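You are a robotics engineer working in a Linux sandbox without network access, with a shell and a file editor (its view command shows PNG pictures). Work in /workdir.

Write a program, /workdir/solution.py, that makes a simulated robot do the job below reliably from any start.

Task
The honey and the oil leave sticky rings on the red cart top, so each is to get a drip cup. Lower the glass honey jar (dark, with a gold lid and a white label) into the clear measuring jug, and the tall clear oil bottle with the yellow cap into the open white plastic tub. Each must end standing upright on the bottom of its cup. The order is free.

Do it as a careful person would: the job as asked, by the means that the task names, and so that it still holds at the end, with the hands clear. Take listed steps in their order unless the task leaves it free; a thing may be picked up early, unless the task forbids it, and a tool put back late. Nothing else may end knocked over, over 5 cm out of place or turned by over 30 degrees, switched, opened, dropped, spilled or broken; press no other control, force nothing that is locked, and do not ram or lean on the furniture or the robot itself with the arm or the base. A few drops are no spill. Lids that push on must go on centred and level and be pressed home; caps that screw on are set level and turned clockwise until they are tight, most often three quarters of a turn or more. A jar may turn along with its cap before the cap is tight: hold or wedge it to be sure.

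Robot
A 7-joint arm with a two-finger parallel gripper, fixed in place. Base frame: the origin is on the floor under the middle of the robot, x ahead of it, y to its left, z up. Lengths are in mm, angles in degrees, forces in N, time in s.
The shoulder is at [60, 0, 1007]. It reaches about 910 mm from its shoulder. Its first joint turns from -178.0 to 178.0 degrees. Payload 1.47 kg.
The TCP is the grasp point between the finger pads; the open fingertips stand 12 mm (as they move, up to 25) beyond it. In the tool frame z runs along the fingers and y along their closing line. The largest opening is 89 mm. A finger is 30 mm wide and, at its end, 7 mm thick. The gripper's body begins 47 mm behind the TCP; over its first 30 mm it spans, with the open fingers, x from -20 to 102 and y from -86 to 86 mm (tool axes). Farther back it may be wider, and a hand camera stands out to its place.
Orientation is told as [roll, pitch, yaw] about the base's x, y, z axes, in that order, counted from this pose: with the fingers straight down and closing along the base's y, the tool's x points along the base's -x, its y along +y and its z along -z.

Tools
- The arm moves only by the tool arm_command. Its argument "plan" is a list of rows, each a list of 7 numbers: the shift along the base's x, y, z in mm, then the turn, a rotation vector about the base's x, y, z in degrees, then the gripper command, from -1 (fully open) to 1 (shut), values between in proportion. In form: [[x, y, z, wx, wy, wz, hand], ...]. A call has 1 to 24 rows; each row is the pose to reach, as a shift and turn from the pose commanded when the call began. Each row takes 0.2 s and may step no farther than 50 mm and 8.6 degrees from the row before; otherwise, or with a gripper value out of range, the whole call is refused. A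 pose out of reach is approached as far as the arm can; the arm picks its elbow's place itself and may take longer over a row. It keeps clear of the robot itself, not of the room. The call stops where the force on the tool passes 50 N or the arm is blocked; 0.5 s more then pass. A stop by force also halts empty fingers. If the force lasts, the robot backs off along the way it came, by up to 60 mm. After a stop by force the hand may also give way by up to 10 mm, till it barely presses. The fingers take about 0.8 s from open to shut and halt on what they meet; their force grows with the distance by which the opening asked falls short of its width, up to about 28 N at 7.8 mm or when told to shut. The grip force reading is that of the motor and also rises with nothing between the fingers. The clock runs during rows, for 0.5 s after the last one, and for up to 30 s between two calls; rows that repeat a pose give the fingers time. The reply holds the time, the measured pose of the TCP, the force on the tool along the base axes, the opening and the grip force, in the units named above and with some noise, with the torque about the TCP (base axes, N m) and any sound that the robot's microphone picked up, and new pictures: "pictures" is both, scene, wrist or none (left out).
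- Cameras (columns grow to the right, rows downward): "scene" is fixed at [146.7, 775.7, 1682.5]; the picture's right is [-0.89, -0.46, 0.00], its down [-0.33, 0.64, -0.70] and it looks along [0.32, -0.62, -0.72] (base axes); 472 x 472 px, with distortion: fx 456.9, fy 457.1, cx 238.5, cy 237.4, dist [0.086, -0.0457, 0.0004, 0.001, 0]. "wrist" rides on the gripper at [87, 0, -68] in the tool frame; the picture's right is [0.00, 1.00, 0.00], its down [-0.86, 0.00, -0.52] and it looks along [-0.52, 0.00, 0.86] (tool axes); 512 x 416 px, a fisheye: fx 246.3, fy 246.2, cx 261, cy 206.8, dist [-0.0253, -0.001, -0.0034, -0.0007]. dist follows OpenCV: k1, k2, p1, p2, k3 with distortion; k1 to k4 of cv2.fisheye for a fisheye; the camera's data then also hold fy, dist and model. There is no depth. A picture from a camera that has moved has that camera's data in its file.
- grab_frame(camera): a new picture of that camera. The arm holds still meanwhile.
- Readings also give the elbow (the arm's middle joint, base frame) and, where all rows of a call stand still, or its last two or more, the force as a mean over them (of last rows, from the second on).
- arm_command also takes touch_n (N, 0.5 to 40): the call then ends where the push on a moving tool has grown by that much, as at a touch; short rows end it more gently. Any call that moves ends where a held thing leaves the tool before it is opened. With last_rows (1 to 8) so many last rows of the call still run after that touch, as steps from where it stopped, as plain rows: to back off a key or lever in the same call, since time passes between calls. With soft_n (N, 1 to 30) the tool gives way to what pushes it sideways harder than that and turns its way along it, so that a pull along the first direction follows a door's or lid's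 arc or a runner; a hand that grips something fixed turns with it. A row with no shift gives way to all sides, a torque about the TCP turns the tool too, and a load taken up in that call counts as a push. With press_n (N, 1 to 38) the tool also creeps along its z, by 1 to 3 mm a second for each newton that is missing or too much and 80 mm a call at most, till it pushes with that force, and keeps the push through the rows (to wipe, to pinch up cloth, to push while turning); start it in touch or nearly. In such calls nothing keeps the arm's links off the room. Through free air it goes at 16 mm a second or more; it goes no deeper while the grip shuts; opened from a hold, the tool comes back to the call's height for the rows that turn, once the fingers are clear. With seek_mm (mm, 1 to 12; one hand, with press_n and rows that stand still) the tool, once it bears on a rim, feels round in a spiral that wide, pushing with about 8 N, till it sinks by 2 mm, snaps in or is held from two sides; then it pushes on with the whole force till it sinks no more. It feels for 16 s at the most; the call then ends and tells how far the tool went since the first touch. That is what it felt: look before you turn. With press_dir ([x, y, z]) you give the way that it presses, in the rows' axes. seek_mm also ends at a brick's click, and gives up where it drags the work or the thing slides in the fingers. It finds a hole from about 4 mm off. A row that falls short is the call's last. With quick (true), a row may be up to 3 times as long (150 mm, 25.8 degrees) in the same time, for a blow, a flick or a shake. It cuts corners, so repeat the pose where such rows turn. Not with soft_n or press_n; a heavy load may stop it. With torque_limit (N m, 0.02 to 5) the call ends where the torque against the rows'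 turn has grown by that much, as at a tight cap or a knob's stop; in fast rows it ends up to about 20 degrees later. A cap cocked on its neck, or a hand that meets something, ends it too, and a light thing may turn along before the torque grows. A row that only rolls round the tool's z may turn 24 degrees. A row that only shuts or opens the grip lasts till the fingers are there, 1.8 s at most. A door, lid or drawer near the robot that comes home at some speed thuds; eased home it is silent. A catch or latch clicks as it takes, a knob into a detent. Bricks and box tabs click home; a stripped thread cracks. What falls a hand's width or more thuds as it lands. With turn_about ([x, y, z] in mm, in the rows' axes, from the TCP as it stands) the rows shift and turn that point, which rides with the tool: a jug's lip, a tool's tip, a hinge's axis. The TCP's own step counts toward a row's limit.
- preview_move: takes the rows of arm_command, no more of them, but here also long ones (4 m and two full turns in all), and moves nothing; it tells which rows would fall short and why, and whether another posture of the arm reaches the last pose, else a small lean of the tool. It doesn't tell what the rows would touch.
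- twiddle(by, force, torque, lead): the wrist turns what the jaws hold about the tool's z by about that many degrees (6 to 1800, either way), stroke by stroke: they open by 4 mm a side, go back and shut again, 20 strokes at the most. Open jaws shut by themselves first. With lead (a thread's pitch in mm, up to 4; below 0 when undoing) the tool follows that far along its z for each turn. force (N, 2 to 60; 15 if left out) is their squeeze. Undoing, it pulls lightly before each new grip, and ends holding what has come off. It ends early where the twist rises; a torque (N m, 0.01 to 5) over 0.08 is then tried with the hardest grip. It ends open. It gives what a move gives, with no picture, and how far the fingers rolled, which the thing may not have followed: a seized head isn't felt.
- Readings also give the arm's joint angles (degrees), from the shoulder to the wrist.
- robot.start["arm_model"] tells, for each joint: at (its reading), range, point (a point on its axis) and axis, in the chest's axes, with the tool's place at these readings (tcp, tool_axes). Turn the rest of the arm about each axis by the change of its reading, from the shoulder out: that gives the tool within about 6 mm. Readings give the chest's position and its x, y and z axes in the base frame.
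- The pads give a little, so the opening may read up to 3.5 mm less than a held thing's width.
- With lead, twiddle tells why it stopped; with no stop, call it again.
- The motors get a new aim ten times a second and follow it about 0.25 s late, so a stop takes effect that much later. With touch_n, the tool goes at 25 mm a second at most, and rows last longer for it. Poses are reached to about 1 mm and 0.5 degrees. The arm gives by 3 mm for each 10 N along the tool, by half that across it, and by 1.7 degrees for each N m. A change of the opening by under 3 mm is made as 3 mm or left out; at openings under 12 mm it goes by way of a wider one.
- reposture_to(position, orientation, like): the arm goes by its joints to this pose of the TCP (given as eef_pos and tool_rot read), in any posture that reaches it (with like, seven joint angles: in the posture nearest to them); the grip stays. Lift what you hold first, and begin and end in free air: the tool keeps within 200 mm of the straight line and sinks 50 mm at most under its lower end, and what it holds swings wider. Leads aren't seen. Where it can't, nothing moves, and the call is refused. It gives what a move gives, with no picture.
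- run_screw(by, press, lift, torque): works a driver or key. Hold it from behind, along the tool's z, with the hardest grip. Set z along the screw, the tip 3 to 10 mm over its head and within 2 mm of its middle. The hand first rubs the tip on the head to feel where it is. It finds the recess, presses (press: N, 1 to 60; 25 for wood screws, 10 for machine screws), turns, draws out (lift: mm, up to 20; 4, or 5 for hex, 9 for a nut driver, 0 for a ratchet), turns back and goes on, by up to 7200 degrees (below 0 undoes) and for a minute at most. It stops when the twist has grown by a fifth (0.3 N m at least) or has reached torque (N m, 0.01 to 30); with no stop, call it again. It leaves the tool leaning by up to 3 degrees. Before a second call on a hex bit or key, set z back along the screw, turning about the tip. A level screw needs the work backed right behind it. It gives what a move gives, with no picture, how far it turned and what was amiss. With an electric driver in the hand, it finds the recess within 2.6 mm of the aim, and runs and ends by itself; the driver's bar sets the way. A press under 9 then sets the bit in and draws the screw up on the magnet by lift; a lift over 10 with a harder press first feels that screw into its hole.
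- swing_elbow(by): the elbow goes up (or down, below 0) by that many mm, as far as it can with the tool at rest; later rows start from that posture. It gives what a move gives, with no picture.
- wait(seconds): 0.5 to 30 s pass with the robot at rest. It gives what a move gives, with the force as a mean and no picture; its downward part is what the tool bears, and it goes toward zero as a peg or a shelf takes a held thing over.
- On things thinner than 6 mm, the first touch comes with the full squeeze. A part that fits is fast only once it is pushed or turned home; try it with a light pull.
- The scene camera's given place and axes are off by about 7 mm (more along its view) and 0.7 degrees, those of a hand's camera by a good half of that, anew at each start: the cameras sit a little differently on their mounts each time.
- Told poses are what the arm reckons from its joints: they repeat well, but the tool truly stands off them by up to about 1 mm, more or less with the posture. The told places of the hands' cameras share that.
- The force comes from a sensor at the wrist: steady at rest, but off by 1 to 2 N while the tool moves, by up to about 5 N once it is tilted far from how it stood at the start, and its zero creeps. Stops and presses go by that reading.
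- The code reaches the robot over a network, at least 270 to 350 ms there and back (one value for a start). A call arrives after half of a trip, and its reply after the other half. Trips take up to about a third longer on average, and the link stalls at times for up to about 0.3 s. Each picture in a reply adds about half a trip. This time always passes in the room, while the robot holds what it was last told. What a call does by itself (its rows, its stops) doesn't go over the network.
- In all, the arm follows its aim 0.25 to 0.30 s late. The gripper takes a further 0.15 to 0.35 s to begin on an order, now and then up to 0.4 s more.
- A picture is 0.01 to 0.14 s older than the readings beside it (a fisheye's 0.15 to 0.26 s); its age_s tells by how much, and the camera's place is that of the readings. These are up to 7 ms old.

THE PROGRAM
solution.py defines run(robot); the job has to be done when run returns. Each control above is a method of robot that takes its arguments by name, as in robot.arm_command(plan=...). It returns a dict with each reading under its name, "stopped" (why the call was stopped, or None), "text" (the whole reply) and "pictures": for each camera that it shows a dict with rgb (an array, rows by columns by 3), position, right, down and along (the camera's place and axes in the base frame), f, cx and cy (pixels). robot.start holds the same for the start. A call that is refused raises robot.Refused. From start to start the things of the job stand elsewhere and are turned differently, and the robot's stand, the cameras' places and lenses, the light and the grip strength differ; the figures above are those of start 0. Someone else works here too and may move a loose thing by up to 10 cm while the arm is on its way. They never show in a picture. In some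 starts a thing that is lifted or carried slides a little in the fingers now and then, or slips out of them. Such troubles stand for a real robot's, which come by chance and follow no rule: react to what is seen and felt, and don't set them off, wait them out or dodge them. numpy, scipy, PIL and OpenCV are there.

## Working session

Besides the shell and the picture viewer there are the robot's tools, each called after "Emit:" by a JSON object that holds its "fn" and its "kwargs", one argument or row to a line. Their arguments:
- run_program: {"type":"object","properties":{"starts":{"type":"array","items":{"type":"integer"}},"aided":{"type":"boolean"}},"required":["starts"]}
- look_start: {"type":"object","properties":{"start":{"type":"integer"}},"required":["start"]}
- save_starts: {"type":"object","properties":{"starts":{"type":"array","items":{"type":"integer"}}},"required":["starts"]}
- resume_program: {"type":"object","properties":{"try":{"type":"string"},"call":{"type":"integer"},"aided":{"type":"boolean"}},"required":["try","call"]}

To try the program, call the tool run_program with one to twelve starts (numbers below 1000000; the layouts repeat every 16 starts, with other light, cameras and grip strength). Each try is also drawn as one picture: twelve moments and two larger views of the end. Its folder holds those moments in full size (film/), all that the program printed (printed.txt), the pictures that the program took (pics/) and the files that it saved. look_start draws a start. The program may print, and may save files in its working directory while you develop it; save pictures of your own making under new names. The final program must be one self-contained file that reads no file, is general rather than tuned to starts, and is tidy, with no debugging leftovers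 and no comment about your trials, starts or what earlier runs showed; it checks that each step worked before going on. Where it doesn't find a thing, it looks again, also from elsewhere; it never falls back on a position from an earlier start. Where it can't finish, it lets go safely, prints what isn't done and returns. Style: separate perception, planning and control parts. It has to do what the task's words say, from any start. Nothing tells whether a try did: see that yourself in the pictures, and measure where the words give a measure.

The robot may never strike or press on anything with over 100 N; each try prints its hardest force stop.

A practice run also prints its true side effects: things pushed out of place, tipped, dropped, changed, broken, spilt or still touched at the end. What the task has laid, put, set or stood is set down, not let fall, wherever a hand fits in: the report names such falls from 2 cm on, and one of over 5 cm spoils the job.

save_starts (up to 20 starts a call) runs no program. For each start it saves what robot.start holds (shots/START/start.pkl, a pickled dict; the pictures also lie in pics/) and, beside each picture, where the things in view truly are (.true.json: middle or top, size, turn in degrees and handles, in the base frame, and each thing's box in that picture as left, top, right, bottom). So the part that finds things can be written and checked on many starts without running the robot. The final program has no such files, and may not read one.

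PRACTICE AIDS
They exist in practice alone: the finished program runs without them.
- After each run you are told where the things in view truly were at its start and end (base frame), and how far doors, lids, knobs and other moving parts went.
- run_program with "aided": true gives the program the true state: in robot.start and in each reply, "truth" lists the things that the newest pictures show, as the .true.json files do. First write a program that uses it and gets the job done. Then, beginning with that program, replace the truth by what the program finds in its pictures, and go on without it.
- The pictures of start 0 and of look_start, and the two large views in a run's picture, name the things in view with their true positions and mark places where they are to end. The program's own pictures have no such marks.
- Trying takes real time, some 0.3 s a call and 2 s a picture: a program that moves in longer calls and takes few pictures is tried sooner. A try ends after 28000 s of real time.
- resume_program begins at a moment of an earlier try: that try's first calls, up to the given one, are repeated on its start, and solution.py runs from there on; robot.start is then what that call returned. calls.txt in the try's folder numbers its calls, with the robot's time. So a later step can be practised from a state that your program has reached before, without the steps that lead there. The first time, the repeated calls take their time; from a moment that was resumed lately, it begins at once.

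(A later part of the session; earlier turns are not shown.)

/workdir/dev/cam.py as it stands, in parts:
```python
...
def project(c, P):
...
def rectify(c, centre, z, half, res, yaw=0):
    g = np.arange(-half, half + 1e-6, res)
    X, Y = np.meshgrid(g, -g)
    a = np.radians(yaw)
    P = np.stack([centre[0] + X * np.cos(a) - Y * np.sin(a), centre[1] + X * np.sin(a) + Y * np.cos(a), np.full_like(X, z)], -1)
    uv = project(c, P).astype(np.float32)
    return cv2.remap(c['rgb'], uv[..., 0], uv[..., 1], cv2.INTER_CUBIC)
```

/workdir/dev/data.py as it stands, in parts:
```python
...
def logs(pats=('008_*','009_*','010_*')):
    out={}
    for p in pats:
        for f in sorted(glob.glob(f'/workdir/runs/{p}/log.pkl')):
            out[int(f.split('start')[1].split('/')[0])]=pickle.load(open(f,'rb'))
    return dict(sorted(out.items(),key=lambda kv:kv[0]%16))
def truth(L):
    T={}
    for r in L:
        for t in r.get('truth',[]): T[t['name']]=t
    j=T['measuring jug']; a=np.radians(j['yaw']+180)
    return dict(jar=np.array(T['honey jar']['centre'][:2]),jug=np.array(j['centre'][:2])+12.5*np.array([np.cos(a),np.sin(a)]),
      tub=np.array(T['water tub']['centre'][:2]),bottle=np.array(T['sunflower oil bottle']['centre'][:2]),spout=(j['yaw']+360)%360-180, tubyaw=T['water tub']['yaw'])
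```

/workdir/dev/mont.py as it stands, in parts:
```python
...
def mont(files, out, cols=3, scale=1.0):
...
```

View /workdir/w/a.png

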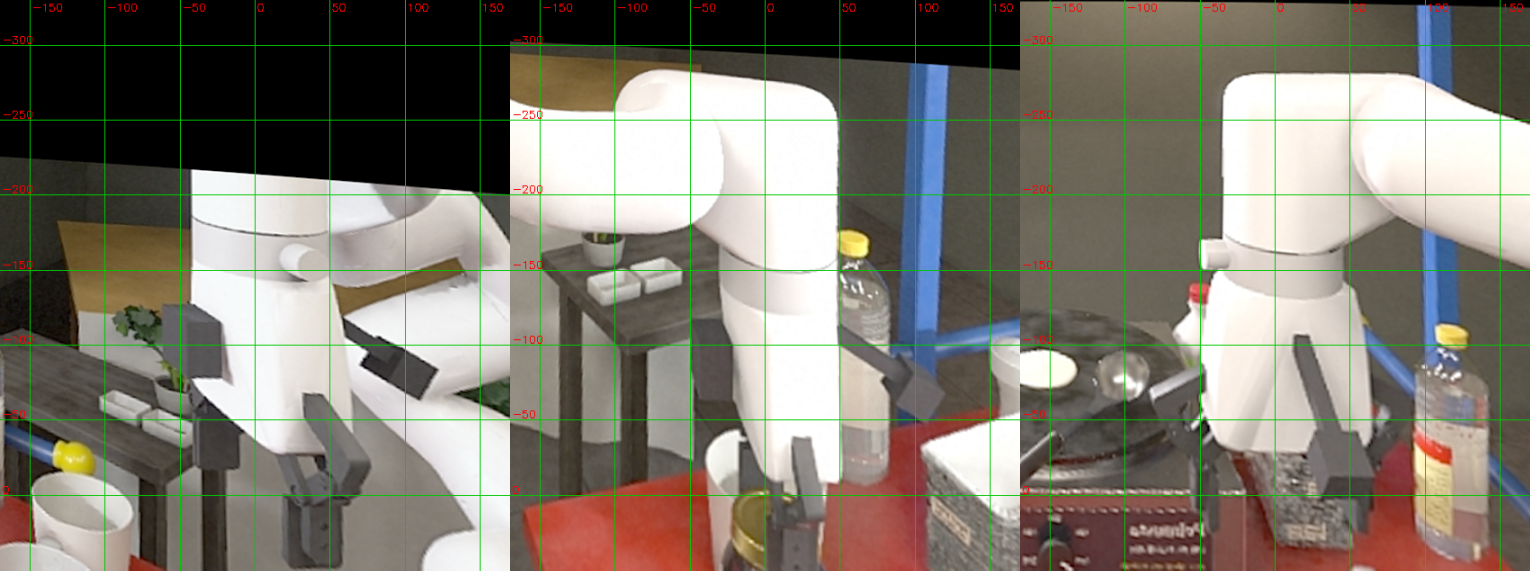

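```bash
cd /workdir; ls . dev runs; cat dev/base.py dev/cam.py dev/data.py dev/mont.py
```

```text
.:
dev
pics
runs
shots
solution.py
start0
w

dev:
base.py
cam.py
data.py
e1.py
e2.py
e3.py
e4.py
e5.py
mont.py

runs:
003_start1
004_start1
005_start1
006_start1
007_start100
007_start101
007_start102
007_start103
007_start96
007_start97
007_start98
007_start99
008_start99
009_start100
009_start101
009_start102
009_start103
009_start104
009_start96
009_start97
009_start98
010_start105
010_start106
010_start108
010_start109
010_start110
010_start111
010_start27
010_start5019
import numpy as np, cv2, pickle, os, time
from scipy.spatial.transform import Rotation as Rot

R_DOWN = np.diag([-1.0, 1.0, -1.0])
SHOULDER = np.array([60.0, 0.0, 1007.0])

def rot(axis, deg):
    return Rot.from_euler(axis, deg, degrees=True).as_matrix()

def tool_axes(heading, lean=0.0, spin=0.0):
    """Fingers lean toward heading; the camera is on the heading's side at spin 0."""
    return rot('z', heading) @ rot('y', -lean) @ rot('z', 180 + spin) @ R_DOWN

def rpy(R):
    return Rot.from_matrix(R @ R_DOWN.T).as_euler('xyz', degrees=True)

def azimuth(p):
    return np.degrees(np.arctan2(p[1] - SHOULDER[1], p[0] - SHOULDER[0]))

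def grip_for(gap):
    return float(np.clip(1 - 2 * gap / 89.0, -1, 1))

class Arm:
    def __init__(s, robot):
        s.robot = robot; s.r = robot.start; s.grip = -1.0; s.log = []; s.truth = {}
        s.note(robot.start)
    def note(s, r):
        s.r = r
        for t in r.get('truth', []) or []:
            s.truth[t['name']] = t
        if r.get('pictures'):
            s.log.append({k: v for k, v in r.items()})
        return r
    @property
    def p(s): return np.array(s.r['eef_pos'], float)
    @property
    def R(s): return Rot.from_euler('xyz', s.r['tool_rot'], degrees=True).as_matrix() @ R_DOWN
    def show(s, tag):
        r = s.r
        if r['stopped']: print(tag, 't', r['t'], r['eef_pos'], r['tool_rot'], 'F', r['ft_force'], 'T', r['wrist_torque'], 'gap', r['finger_gap'], r['grasp_force'], 'q', r['joint angles'], r['stopped'])
    def move(s, p, R=None, step=30.0, turn=7.0, **kw):
        R = s.R if R is None else R
        while True:
            d = np.asarray(p, float) - s.p
            w = Rot.from_matrix(R @ s.R.T).as_rotvec(degrees=True)
            n = int(max(1, np.ceil(np.linalg.norm(d) / step), np.ceil(np.linalg.norm(w) / turn)))
            rows = [[*(d * k / n), *(w * k / n), s.grip] for k in range(1, min(n, 24) + 1)]
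            s.note(s.robot.arm_command(plan=[[float(x) for x in r] for r in rows], **kw))
            if n <= 24 or s.r['stopped']:
                return s.r
    def hand(s, g, rows=1, **kw):
        s.grip = g
        return s.note(s.robot.arm_command(plan=[[0, 0, 0, 0, 0, 0, g]] * rows, **kw))
    def look(s, cam='wrist'):
        r = s.robot.grab_frame(camera=cam)
        for t in r.get('truth', []) or []:
            s.truth[t['name']] = t
        d = dict(s.r); d.update(r); s.log.append(d)
        return r
    def save(s, name='log.pkl'):
        pickle.dump(s.log, open(name, 'wb'))
import numpy as np, cv2, pickle
def project(c, P):
    P = np.asarray(P, float)
    d = P - np.asarray(c['position'])
    x, y, z = d @ np.asarray(c['right']), d @ np.asarray(c['down']), d @ np.asarray(c['along'])
    k = c['dist']
    if c['model'] == 'fisheye':
        r = np.hypot(x, y) + 1e-9; t = np.arctan2(r, z); t2 = t * t
        s = t * (1 + t2 * (k[0] + t2 * (k[1] + t2 * (k[2] + t2 * k[3])))) / r
        u, v = x * s, y * s
    else:
        x, y = x / z, y / z; r2 = x * x + y * y
        s = 1 + r2 * (k[0] + r2 * (k[1] + r2 * k[4]))
        u = x * s + 2 * k[2] * x * y + k[3] * (r2 + 2 * x * x); v = y * s + k[2] * (r2 + 2 * y * y) + 2 * k[3] * x * y
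    return np.stack([c['f'] * u + c['cx'], c['fy'] * v + c['cy']], -1)
def rectify(c, centre, z, half, res, yaw=0):
    g = np.arange(-half, half + 1e-6, res)
    X, Y = np.meshgrid(g, -g)
    a = np.radians(yaw)
    P = np.stack([centre[0] + X * np.cos(a) - Y * np.sin(a), centre[1] + X * np.sin(a) + Y * np.cos(a), np.full_like(X, z)], -1)
    uv = project(c, P).astype(np.float32)
    return cv2.remap(c['rgb'], uv[..., 0], uv[..., 1], cv2.INTER_CUBIC)
import glob, pickle, numpy as np
def logs(pats=('008_*','009_*','010_*')):
    out={}
    for p in pats:
        for f in sorted(glob.glob(f'/workdir/runs/{p}/log.pkl')):
            out[int(f.split('start')[1].split('/')[0])]=pickle.load(open(f,'rb'))
    return dict(sorted(out.items(),key=lambda kv:kv[0]%16))
def truth(L):
    T={}
    for r in L:
        for t in r.get('truth',[]): T[t['name']]=t
    j=T['measuring jug']; a=np.radians(j['yaw']+180)
    return dict(jar=np.array(T['honey jar']['centre'][:2]),jug=np.array(j['centre'][:2])+12.5*np.array([np.cos(a),np.sin(a)]),
      tub=np.array(T['water tub']['centre'][:2]),bottle=np.array(T['sunflower oil bottle']['centre'][:2]),spout=(j['yaw']+360)%360-180, tubyaw=T['water tub']['yaw'])
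import sys, cv2, numpy as np, glob
def mont(files, out, cols=3, scale=1.0):
    ims=[]
    for f in files:
        im=cv2.imread(f) if isinstance(f,str) else f
        im=cv2.resize(im,None,fx=scale,fy=scale,interpolation=cv2.INTER_CUBIC if scale>=1 else cv2.INTER_AREA)
        if isinstance(f,str): cv2.putText(im,f.split('/')[-1][:-4],(5,18),0,0.55,(0,255,0),1)
        ims.append(im)
    H=max(i.shape[0] for i in ims);W=max(i.shape[1] for i in ims)
    ims=[cv2.copyMakeBorder(i,0,H-i.shape[0],0,W-i.shape[1],0) for i in ims]
    while len(ims)%cols: ims.append(np.zeros_like(ims[0]))
    cv2.imwrite(out,np.vstack([np.hstack(ims[i:i+cols]) for i in range(0,len(ims),cols)]))
if __name__=='__main__':
    mont(sys.argv[4:],sys.argv[1],int(sys.argv[2]),float(sys.argv[3]))
```

```bash
cd /workdir; cat dev/e5.py; ls w | head -100
```

```text
def polar(az, r, z):
    return np.array([SHOULDER[0] + r * np.cos(np.radians(az)), r * np.sin(np.radians(az)), z])
def run(robot):
    a = Arm(robot)
    T = a.truth
    def pos(n): return np.array(T[n]['centre'])
    def tag(t): a.log[-1]['tag'] = t
    jar, jug, bot, tub = [pos(n) for n in ('honey jar', 'measuring jug', 'sunflower oil bottle', 'water tub')]
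    a.move(polar(azimuth(a.p), 290, 1290)); a.show('in')
    azs = np.linspace(azimuth(bot) + 3, azimuth(jar) - 3, 4)
    q7 = a.r['joint angles'][6]
    a.move(a.p, a.R @ rot('z', -q7), turn=8.4); a.show('roll')
    az = azimuth(a.p)
    a.move(polar(az, 290, 1290), tool_axes(az, 15), turn=8.4); a.show('nat')
    try:
        a.note(robot.reposture_to(position=list(a.p), orientation=list(rpy(a.R)), like=[az, -35, 0, 100, 0, 100, 0])); a.show('rep')
    except robot.Refused as e:
        print('refused', e); a.note(robot.swing_elbow(by=150)); a.show('swing')
    for k, az in enumerate(azs):
        a.move(polar(az, 290, 1270), tool_axes(az, 35), step=40); a.show('survey'); a.look(); tag('survey')
        if k in (0, 3): a.look('scene'); tag('scene')
    jar = pos('honey jar'); az = azimuth(jar); r = np.hypot(*(jar - SHOULDER)[:2])
    for daz, dr in ((-13, -60), (0, -20), (13, -60)):
        a.move(polar(az + daz, r + dr, 1210), tool_axes(az + daz, 35), step=40); a.show('jar'); a.look(); tag('jar')
    jar = pos('honey jar')
    a.move([*polar(az, r - 60, 1140)], tool_axes(az, 35), step=40); a.look(); tag('jarnear')
    jug = pos('measuring jug'); hd = T['measuring jug']['yaw'] + 180
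    c = jug[:2] + 12.5 * np.array([np.cos(np.radians(hd)), np.sin(np.radians(hd))])
    az = azimuth(jug); spin = (hd + 90 - az + 90) % 180 - 90
    a.move([*c, 1200], tool_axes(az, 0, 0), step=40)
    for s in (-70, 70):
        a.move([*c, 1130], tool_axes(az, 0, s), step=40, turn=8.4); a.show('jug'); a.look(); tag('jug')
    a.move([*c, 1230], tool_axes(az, 20, 0), step=40, turn=8.4)
    tub = pos('water tub'); az = azimuth(tub); r = np.hypot(*(tub - SHOULDER)[:2])
    a.move(polar(az, r - 20, 1200), tool_axes(az, 10), step=40); a.show('tub'); a.look(); tag('tub')
    bot = pos('sunflower oil bottle'); R = tool_axes(azimuth(bot), 42); cap = np.array([*bot[:2], 1122])
    a.move(a.p + [0, 0, 40])
    a.move(cap - 160 * R[:, 2], R, step=40); a.show('bot'); a.look(); tag('bot')
    bot = pos('sunflower oil bottle'); cap = np.array([*bot[:2], 1122])
    a.move(cap - 80 * R[:, 2], R, step=40); a.show('bot'); a.look(); tag('bot'); a.look('scene'); tag('scene')
    a.save()
a.png
b.png
scene0.png
scene1.png
scene2.png
scene3.png
wrist0.png
wrist1.png
wrist2.png
wrist3.png
```

View /workdir/start0/pics/000_scene.png

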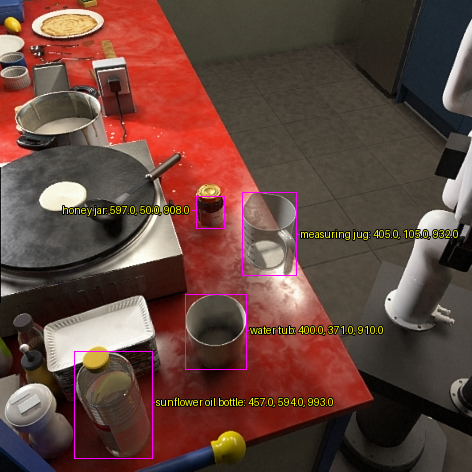

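```bash
cd /workdir/dev; cat > /tmp/v.py <<'E'
import sys; sys.path.insert(0,'/workdir/dev')
from data import *; from mont import mont; import cv2
Ls=logs()
ims=[]
for s in list(Ls)[:5]:
    L=Ls[s]
    for r in L:
        if r.get('tag')=='survey': ims.append(r['pictures']['wrist']['rgb'][:,:,::-1].copy())
mont(ims,'/workdir/w/a.png',4,0.8)
for s,L in Ls.items():
    T=truth(L); print(s,{k:np.round(v).tolist() for k,v in T.items()})
E
python /tmp/v.py
```

```text
96 {'jar': [597.0, 50.0], 'jug': [415.0, 98.0], 'tub': [400.0, 371.0], 'bottle': [457.0, 594.0], 'spout': -35.0, 'tubyaw': -144.0}
97 {'jar': [517.0, 11.0], 'jug': [380.0, 91.0], 'tub': [300.0, 352.0], 'bottle': [355.0, 545.0], 'spout': 29.0, 'tubyaw': -41.0}
98 {'jar': [539.0, -127.0], 'jug': [424.0, 92.0], 'tub': [194.0, 264.0], 'bottle': [409.0, 492.0], 'spout': -109.0, 'tubyaw': -20.0}
99 {'jar': [698.0, -54.0], 'jug': [440.0, 165.0], 'tub': [291.0, 335.0], 'bottle': [439.0, 502.0], 'spout': -61.0, 'tubyaw': -6.0}
100 {'jar': [753.0, -74.0], 'jug': [365.0, 180.0], 'tub': [261.0, 347.0], 'bottle': [409.0, 452.0], 'spout': 49.0, 'tubyaw': -165.0}
101 {'jar': [552.0, 4.0], 'jug': [369.0, 119.0], 'tub': [221.0, 292.0], 'bottle': [355.0, 487.0], 'spout': -11.0, 'tubyaw': 74.0}
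102 {'jar': [574.0, 89.0], 'jug': [405.0, 167.0], 'tub': [283.0, 290.0], 'bottle': [437.0, 526.0], 'spout': -138.0, 'tubyaw': -117.0}
103 {'jar': [548.0, -50.0], 'jug': [465.0, 193.0], 'tub': [351.0, 391.0], 'bottle': [445.0, 550.0], 'spout': -65.0, 'tubyaw': -4.0}
104 {'jar': [601.0, -152.0], 'jug': [464.0, 102.0], 'tub': [262.0, 313.0], 'bottle': [384.0, 455.0], 'spout': -139.0, 'tubyaw': -95.0}
105 {'jar': [578.0, -148.0], 'jug': [393.0, 137.0], 'tub': [216.0, 250.0], 'bottle': [354.0, 401.0], 'spout': -113.0, 'tubyaw': 110.0}
106 {'jar': [648.0, -158.0], 'jug': [451.0, 145.0], 'tub': [348.0, 412.0], 'bottle': [481.0, 575.0], 'spout': -123.0, 'tubyaw': -106.0}
27 {'jar': [400.0, -654.0], 'jug': [325.0, -202.0], 'tub': [337.0, -9.0], 'bottle': [634.0, 25.0], 'spout': -169.0, 'tubyaw': -100.0}
5019 {'jar': [400.0, -654.0], 'jug': [325.0, -202.0], 'tub': [338.0, -3.0], 'bottle': [634.0, 25.0], 'spout': -169.0, 'tubyaw': -100.0}
108 {'jar': [590.0, -62.0], 'jug': [364.0, 191.0], 'tub': [243.0, 355.0], 'bottle': [428.0, 496.0], 'spout': -110.0, 'tubyaw': 46.0}
109 {'jar': [542.0, -59.0], 'jug': [438.0, 113.0], 'tub': [319.0, 309.0], 'bottle': [440.0, 516.0], 'spout': 64.0, 'tubyaw': 117.0}
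110 {'jar': [694.0, -85.0], 'jug': [367.0, 142.0], 'tub': [218.0, 314.0], 'bottle': [382.0, 569.0], 'spout': -52.0, 'tubyaw': 48.0}
111 {'jar': [571.0, 26.0], 'jug': [380.0, 163.0], 'tub': [274.0, 347.0], 'bottle': [395.0, 455.0], 'spout': 74.0, 'tubyaw': 36.0}
```

View /workdir/w/a.png

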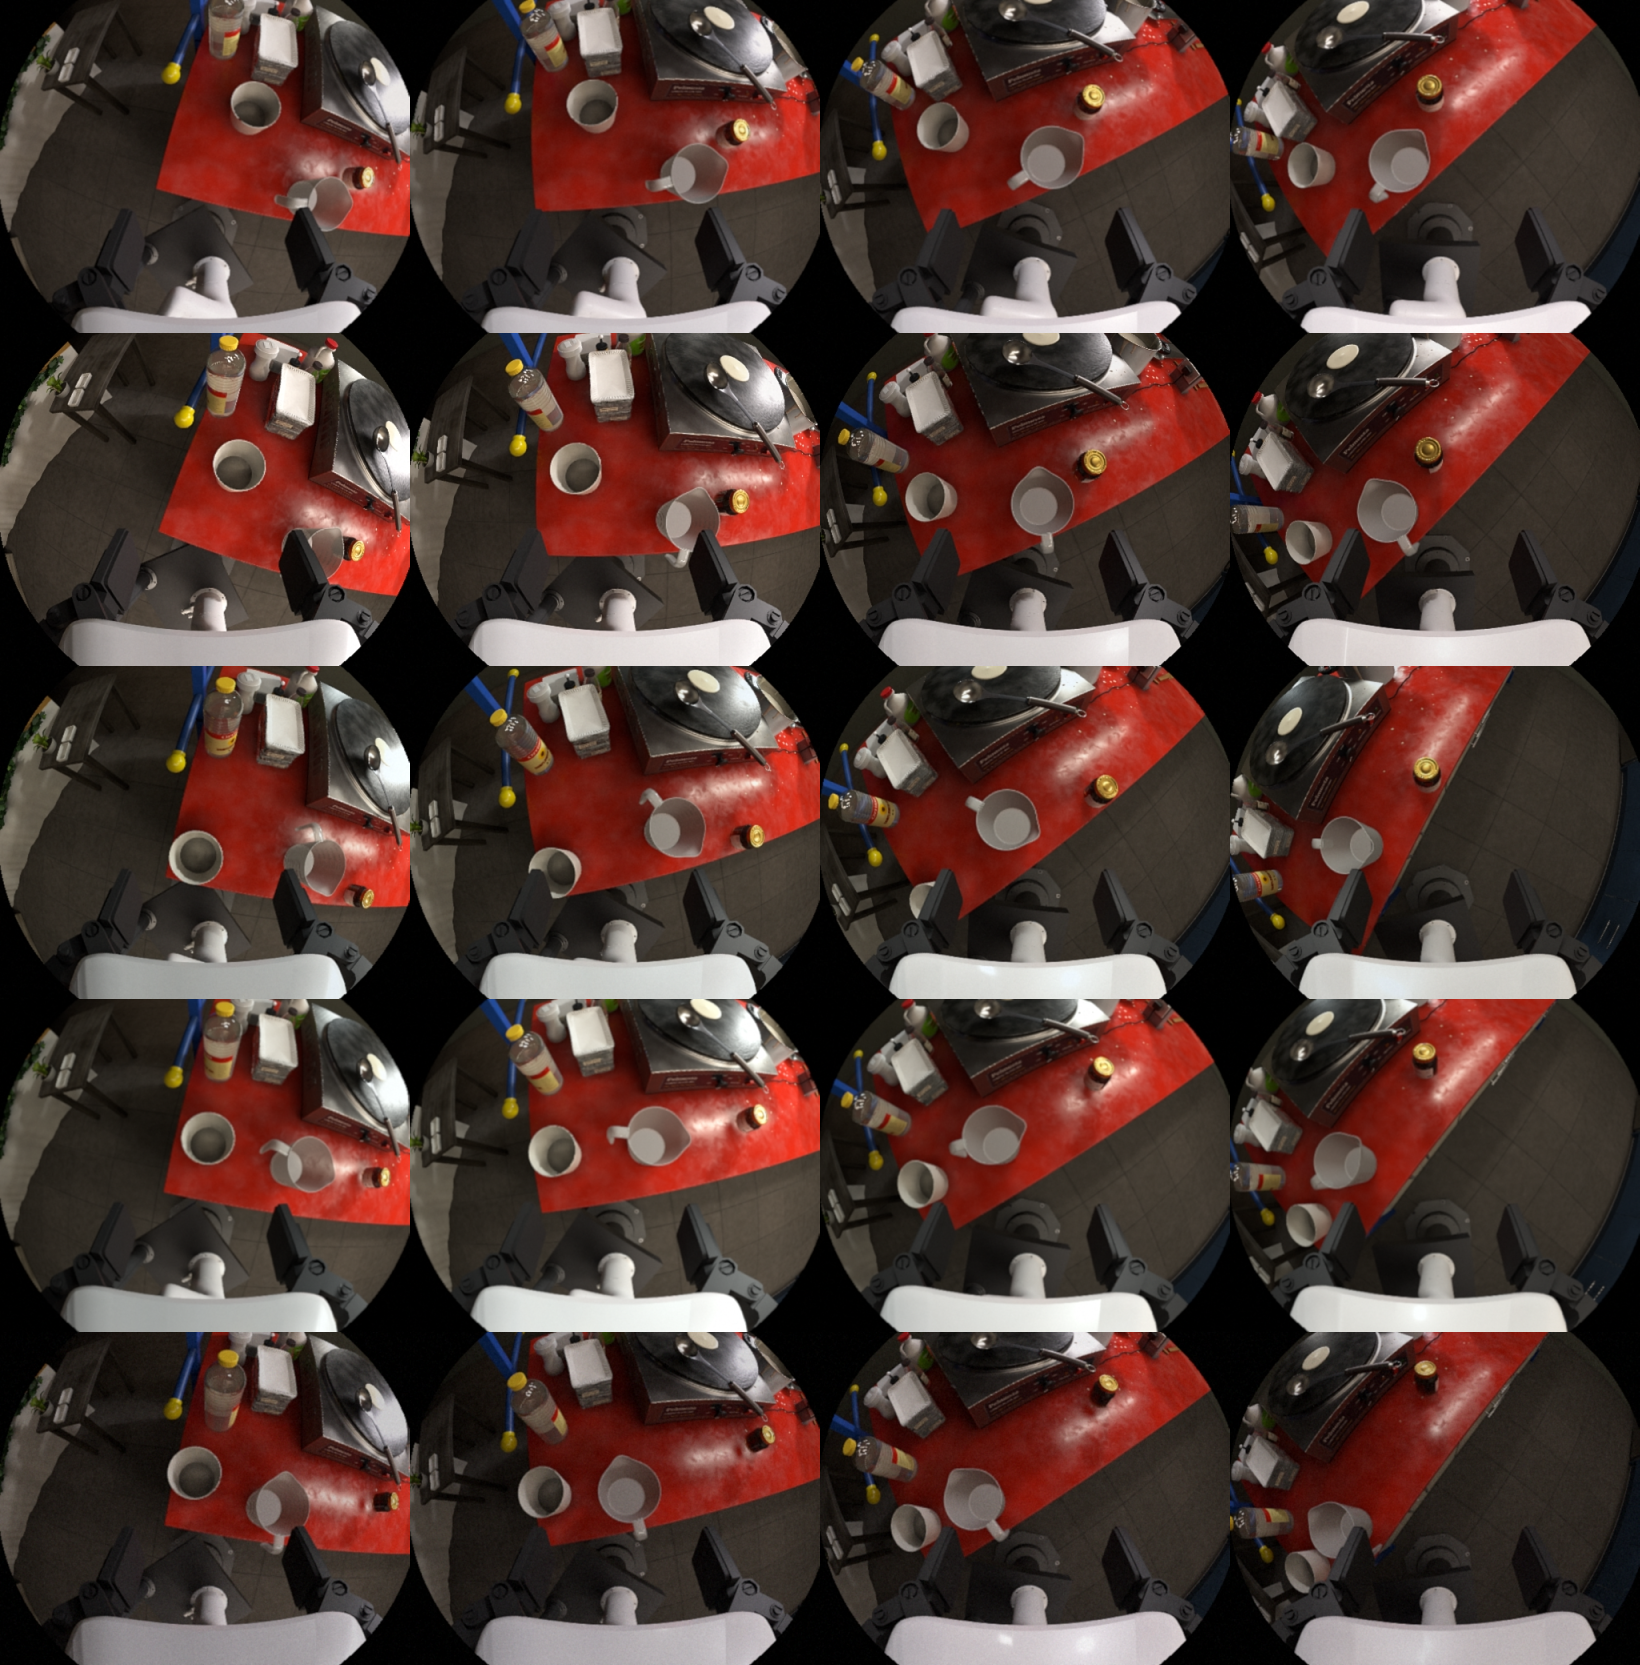

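```bash
cd /workdir/dev; cat > /tmp/v.py <<'E'
import sys; sys.path.insert(0,'/workdir/dev')
from data import *; from mont import mont; from cam import *; import cv2
Ls=logs()
ims=[]
for s in [96,100,103,106,27,110]:
    L=Ls[s]; T=truth(L)
    def get(tag,i): return [r for r in L if r.get('tag')==tag][i]['pictures']['wrist']
    for k,z,half,c in (('jar',959,60,get('survey',3)),('jar',959,60,get('jar',1)),('jar',959,60,get('jarnear',0)),('jug',1005,110,get('survey',2)),('jug',1005,110,get('jug',0)),('tub',960,90,get('survey',0)),('tub',960,90,get('tub',0)),('bottle',1129,45,get('bot',0))):
        im=rectify(c,T[k],z,half,half/100)[:,:,::-1].copy()
        ims.append(im)
mont(ims,'/workdir/w/a.png',8,1.0)
E
python /tmp/v.py
```

```text
(no output)
```

View /workdir/w/a.png

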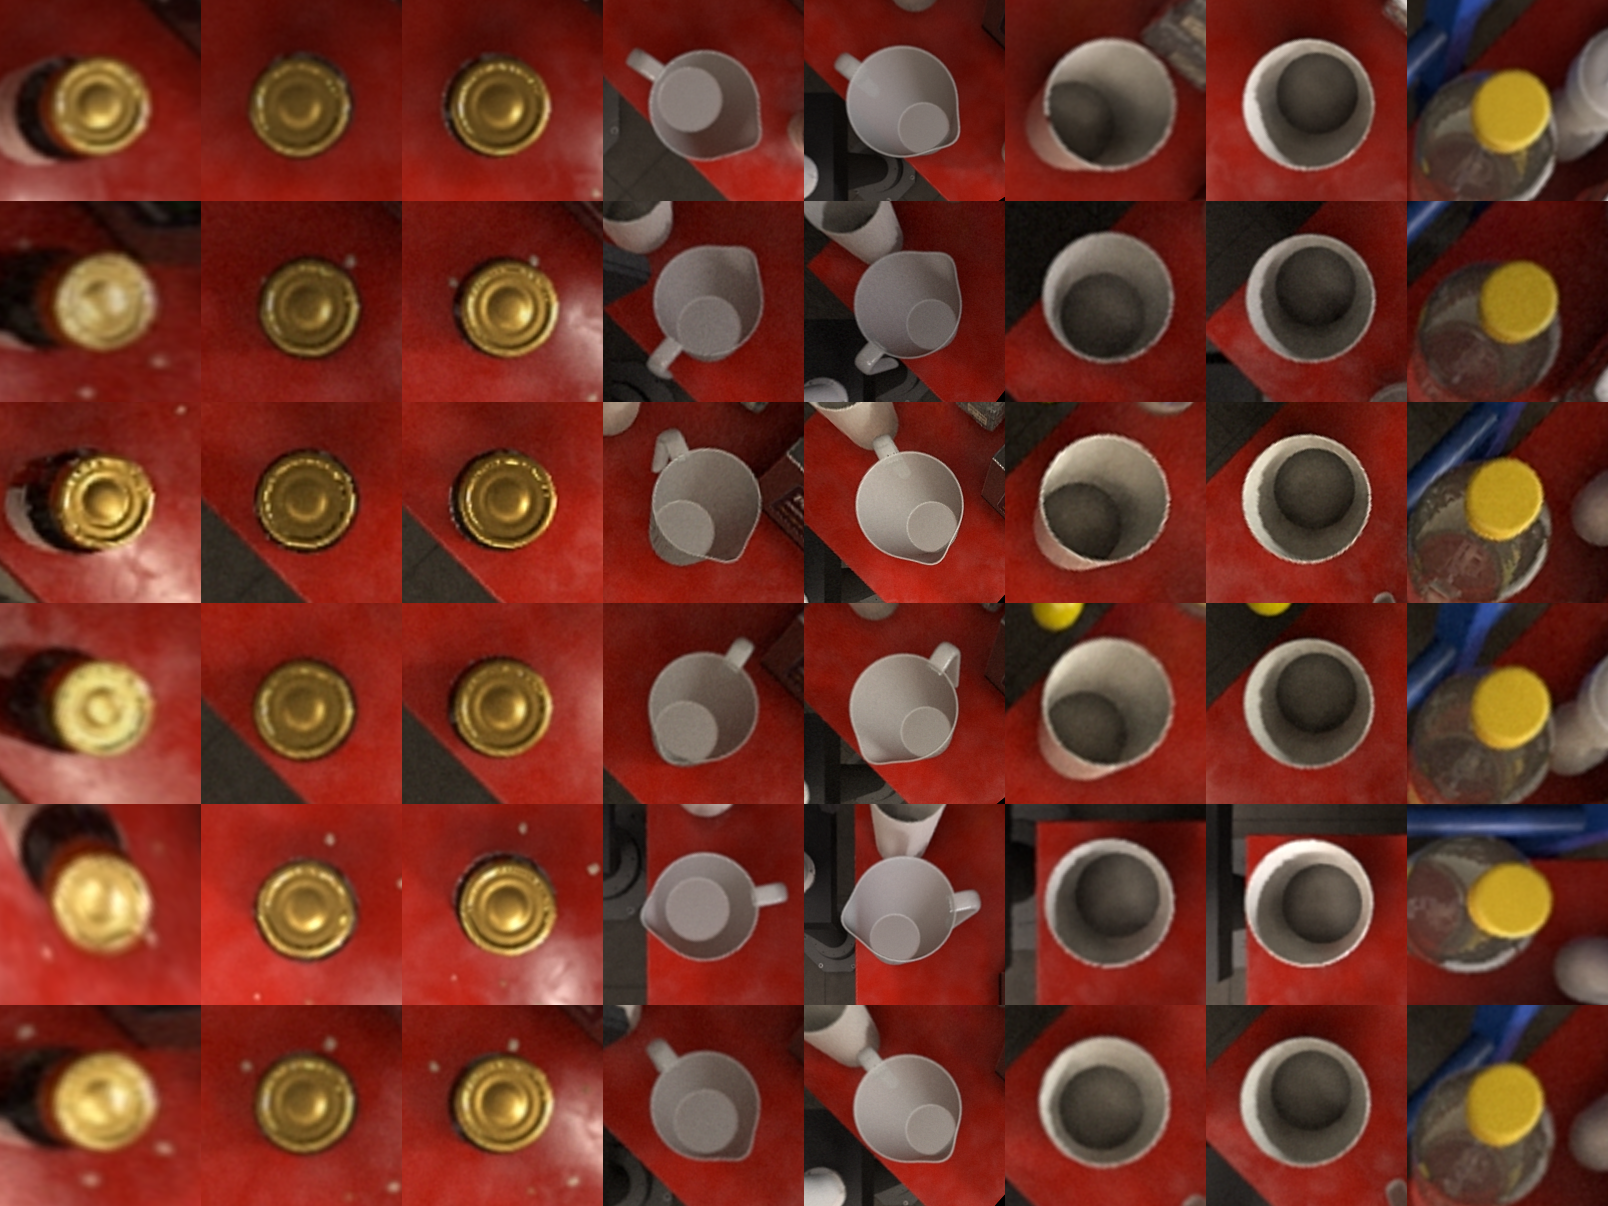

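```bash
cd /workdir/dev; cat > /tmp/v.py <<'E'
import sys; sys.path.insert(0,'/workdir/dev')
from data import *; from mont import mont; from cam import *; import cv2
Ls=logs()
# jug outline in polar form about the true axis, aligned on the spout
acc=[]
for s,L in Ls.items():
    T=truth(L)
    for r in L:
        if r.get('tag')=='jug':
            c=r['pictures']['wrist']
            th=np.radians(np.arange(-180,180,1.0)+T['spout']); rr=np.arange(40,110,0.25)
            P=np.stack([T['jug'][0]+rr[:,None]*np.cos(th),T['jug'][1]+rr[:,None]*np.sin(th),np.full((len(rr),len(th)),1005.)],-1)
            uv=project(c,P).astype(np.float32)
            acc.append(cv2.remap(c['rgb'],uv[...,0],uv[...,1],cv2.INTER_CUBIC)[:,:,::-1].copy())
mont(acc[:12],'/workdir/w/a.png',4,1.0)
L=pickle.load(open('/workdir/runs/003_start1/log.pkl','rb'))
ims=[]
for r in L:
    if 'wrist' in r['pictures']:
        im=r['pictures']['wrist']['rgb'][:,:,::-1].copy(); cv2.putText(im,str(r['finger_gap'])+' '+str(r['eef_pos']),(5,20),0,0.5,(0,255,0),1); ims.append(im)
L=pickle.load(open('/workdir/runs/006_start1/log.pkl','rb'))
for r in L:
    if 'wrist' in r['pictures']:
        im=r['pictures']['wrist']['rgb'][:,:,::-1].copy(); cv2.putText(im,str(r['finger_gap'])+' '+str(r['eef_pos']),(5,20),0,0.5,(0,255,0),1); ims.append(im)
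print(len(ims))
mont(ims[:20],'/workdir/w/b.png',4,0.8)
E
python /tmp/v.py
```

```text
25
```

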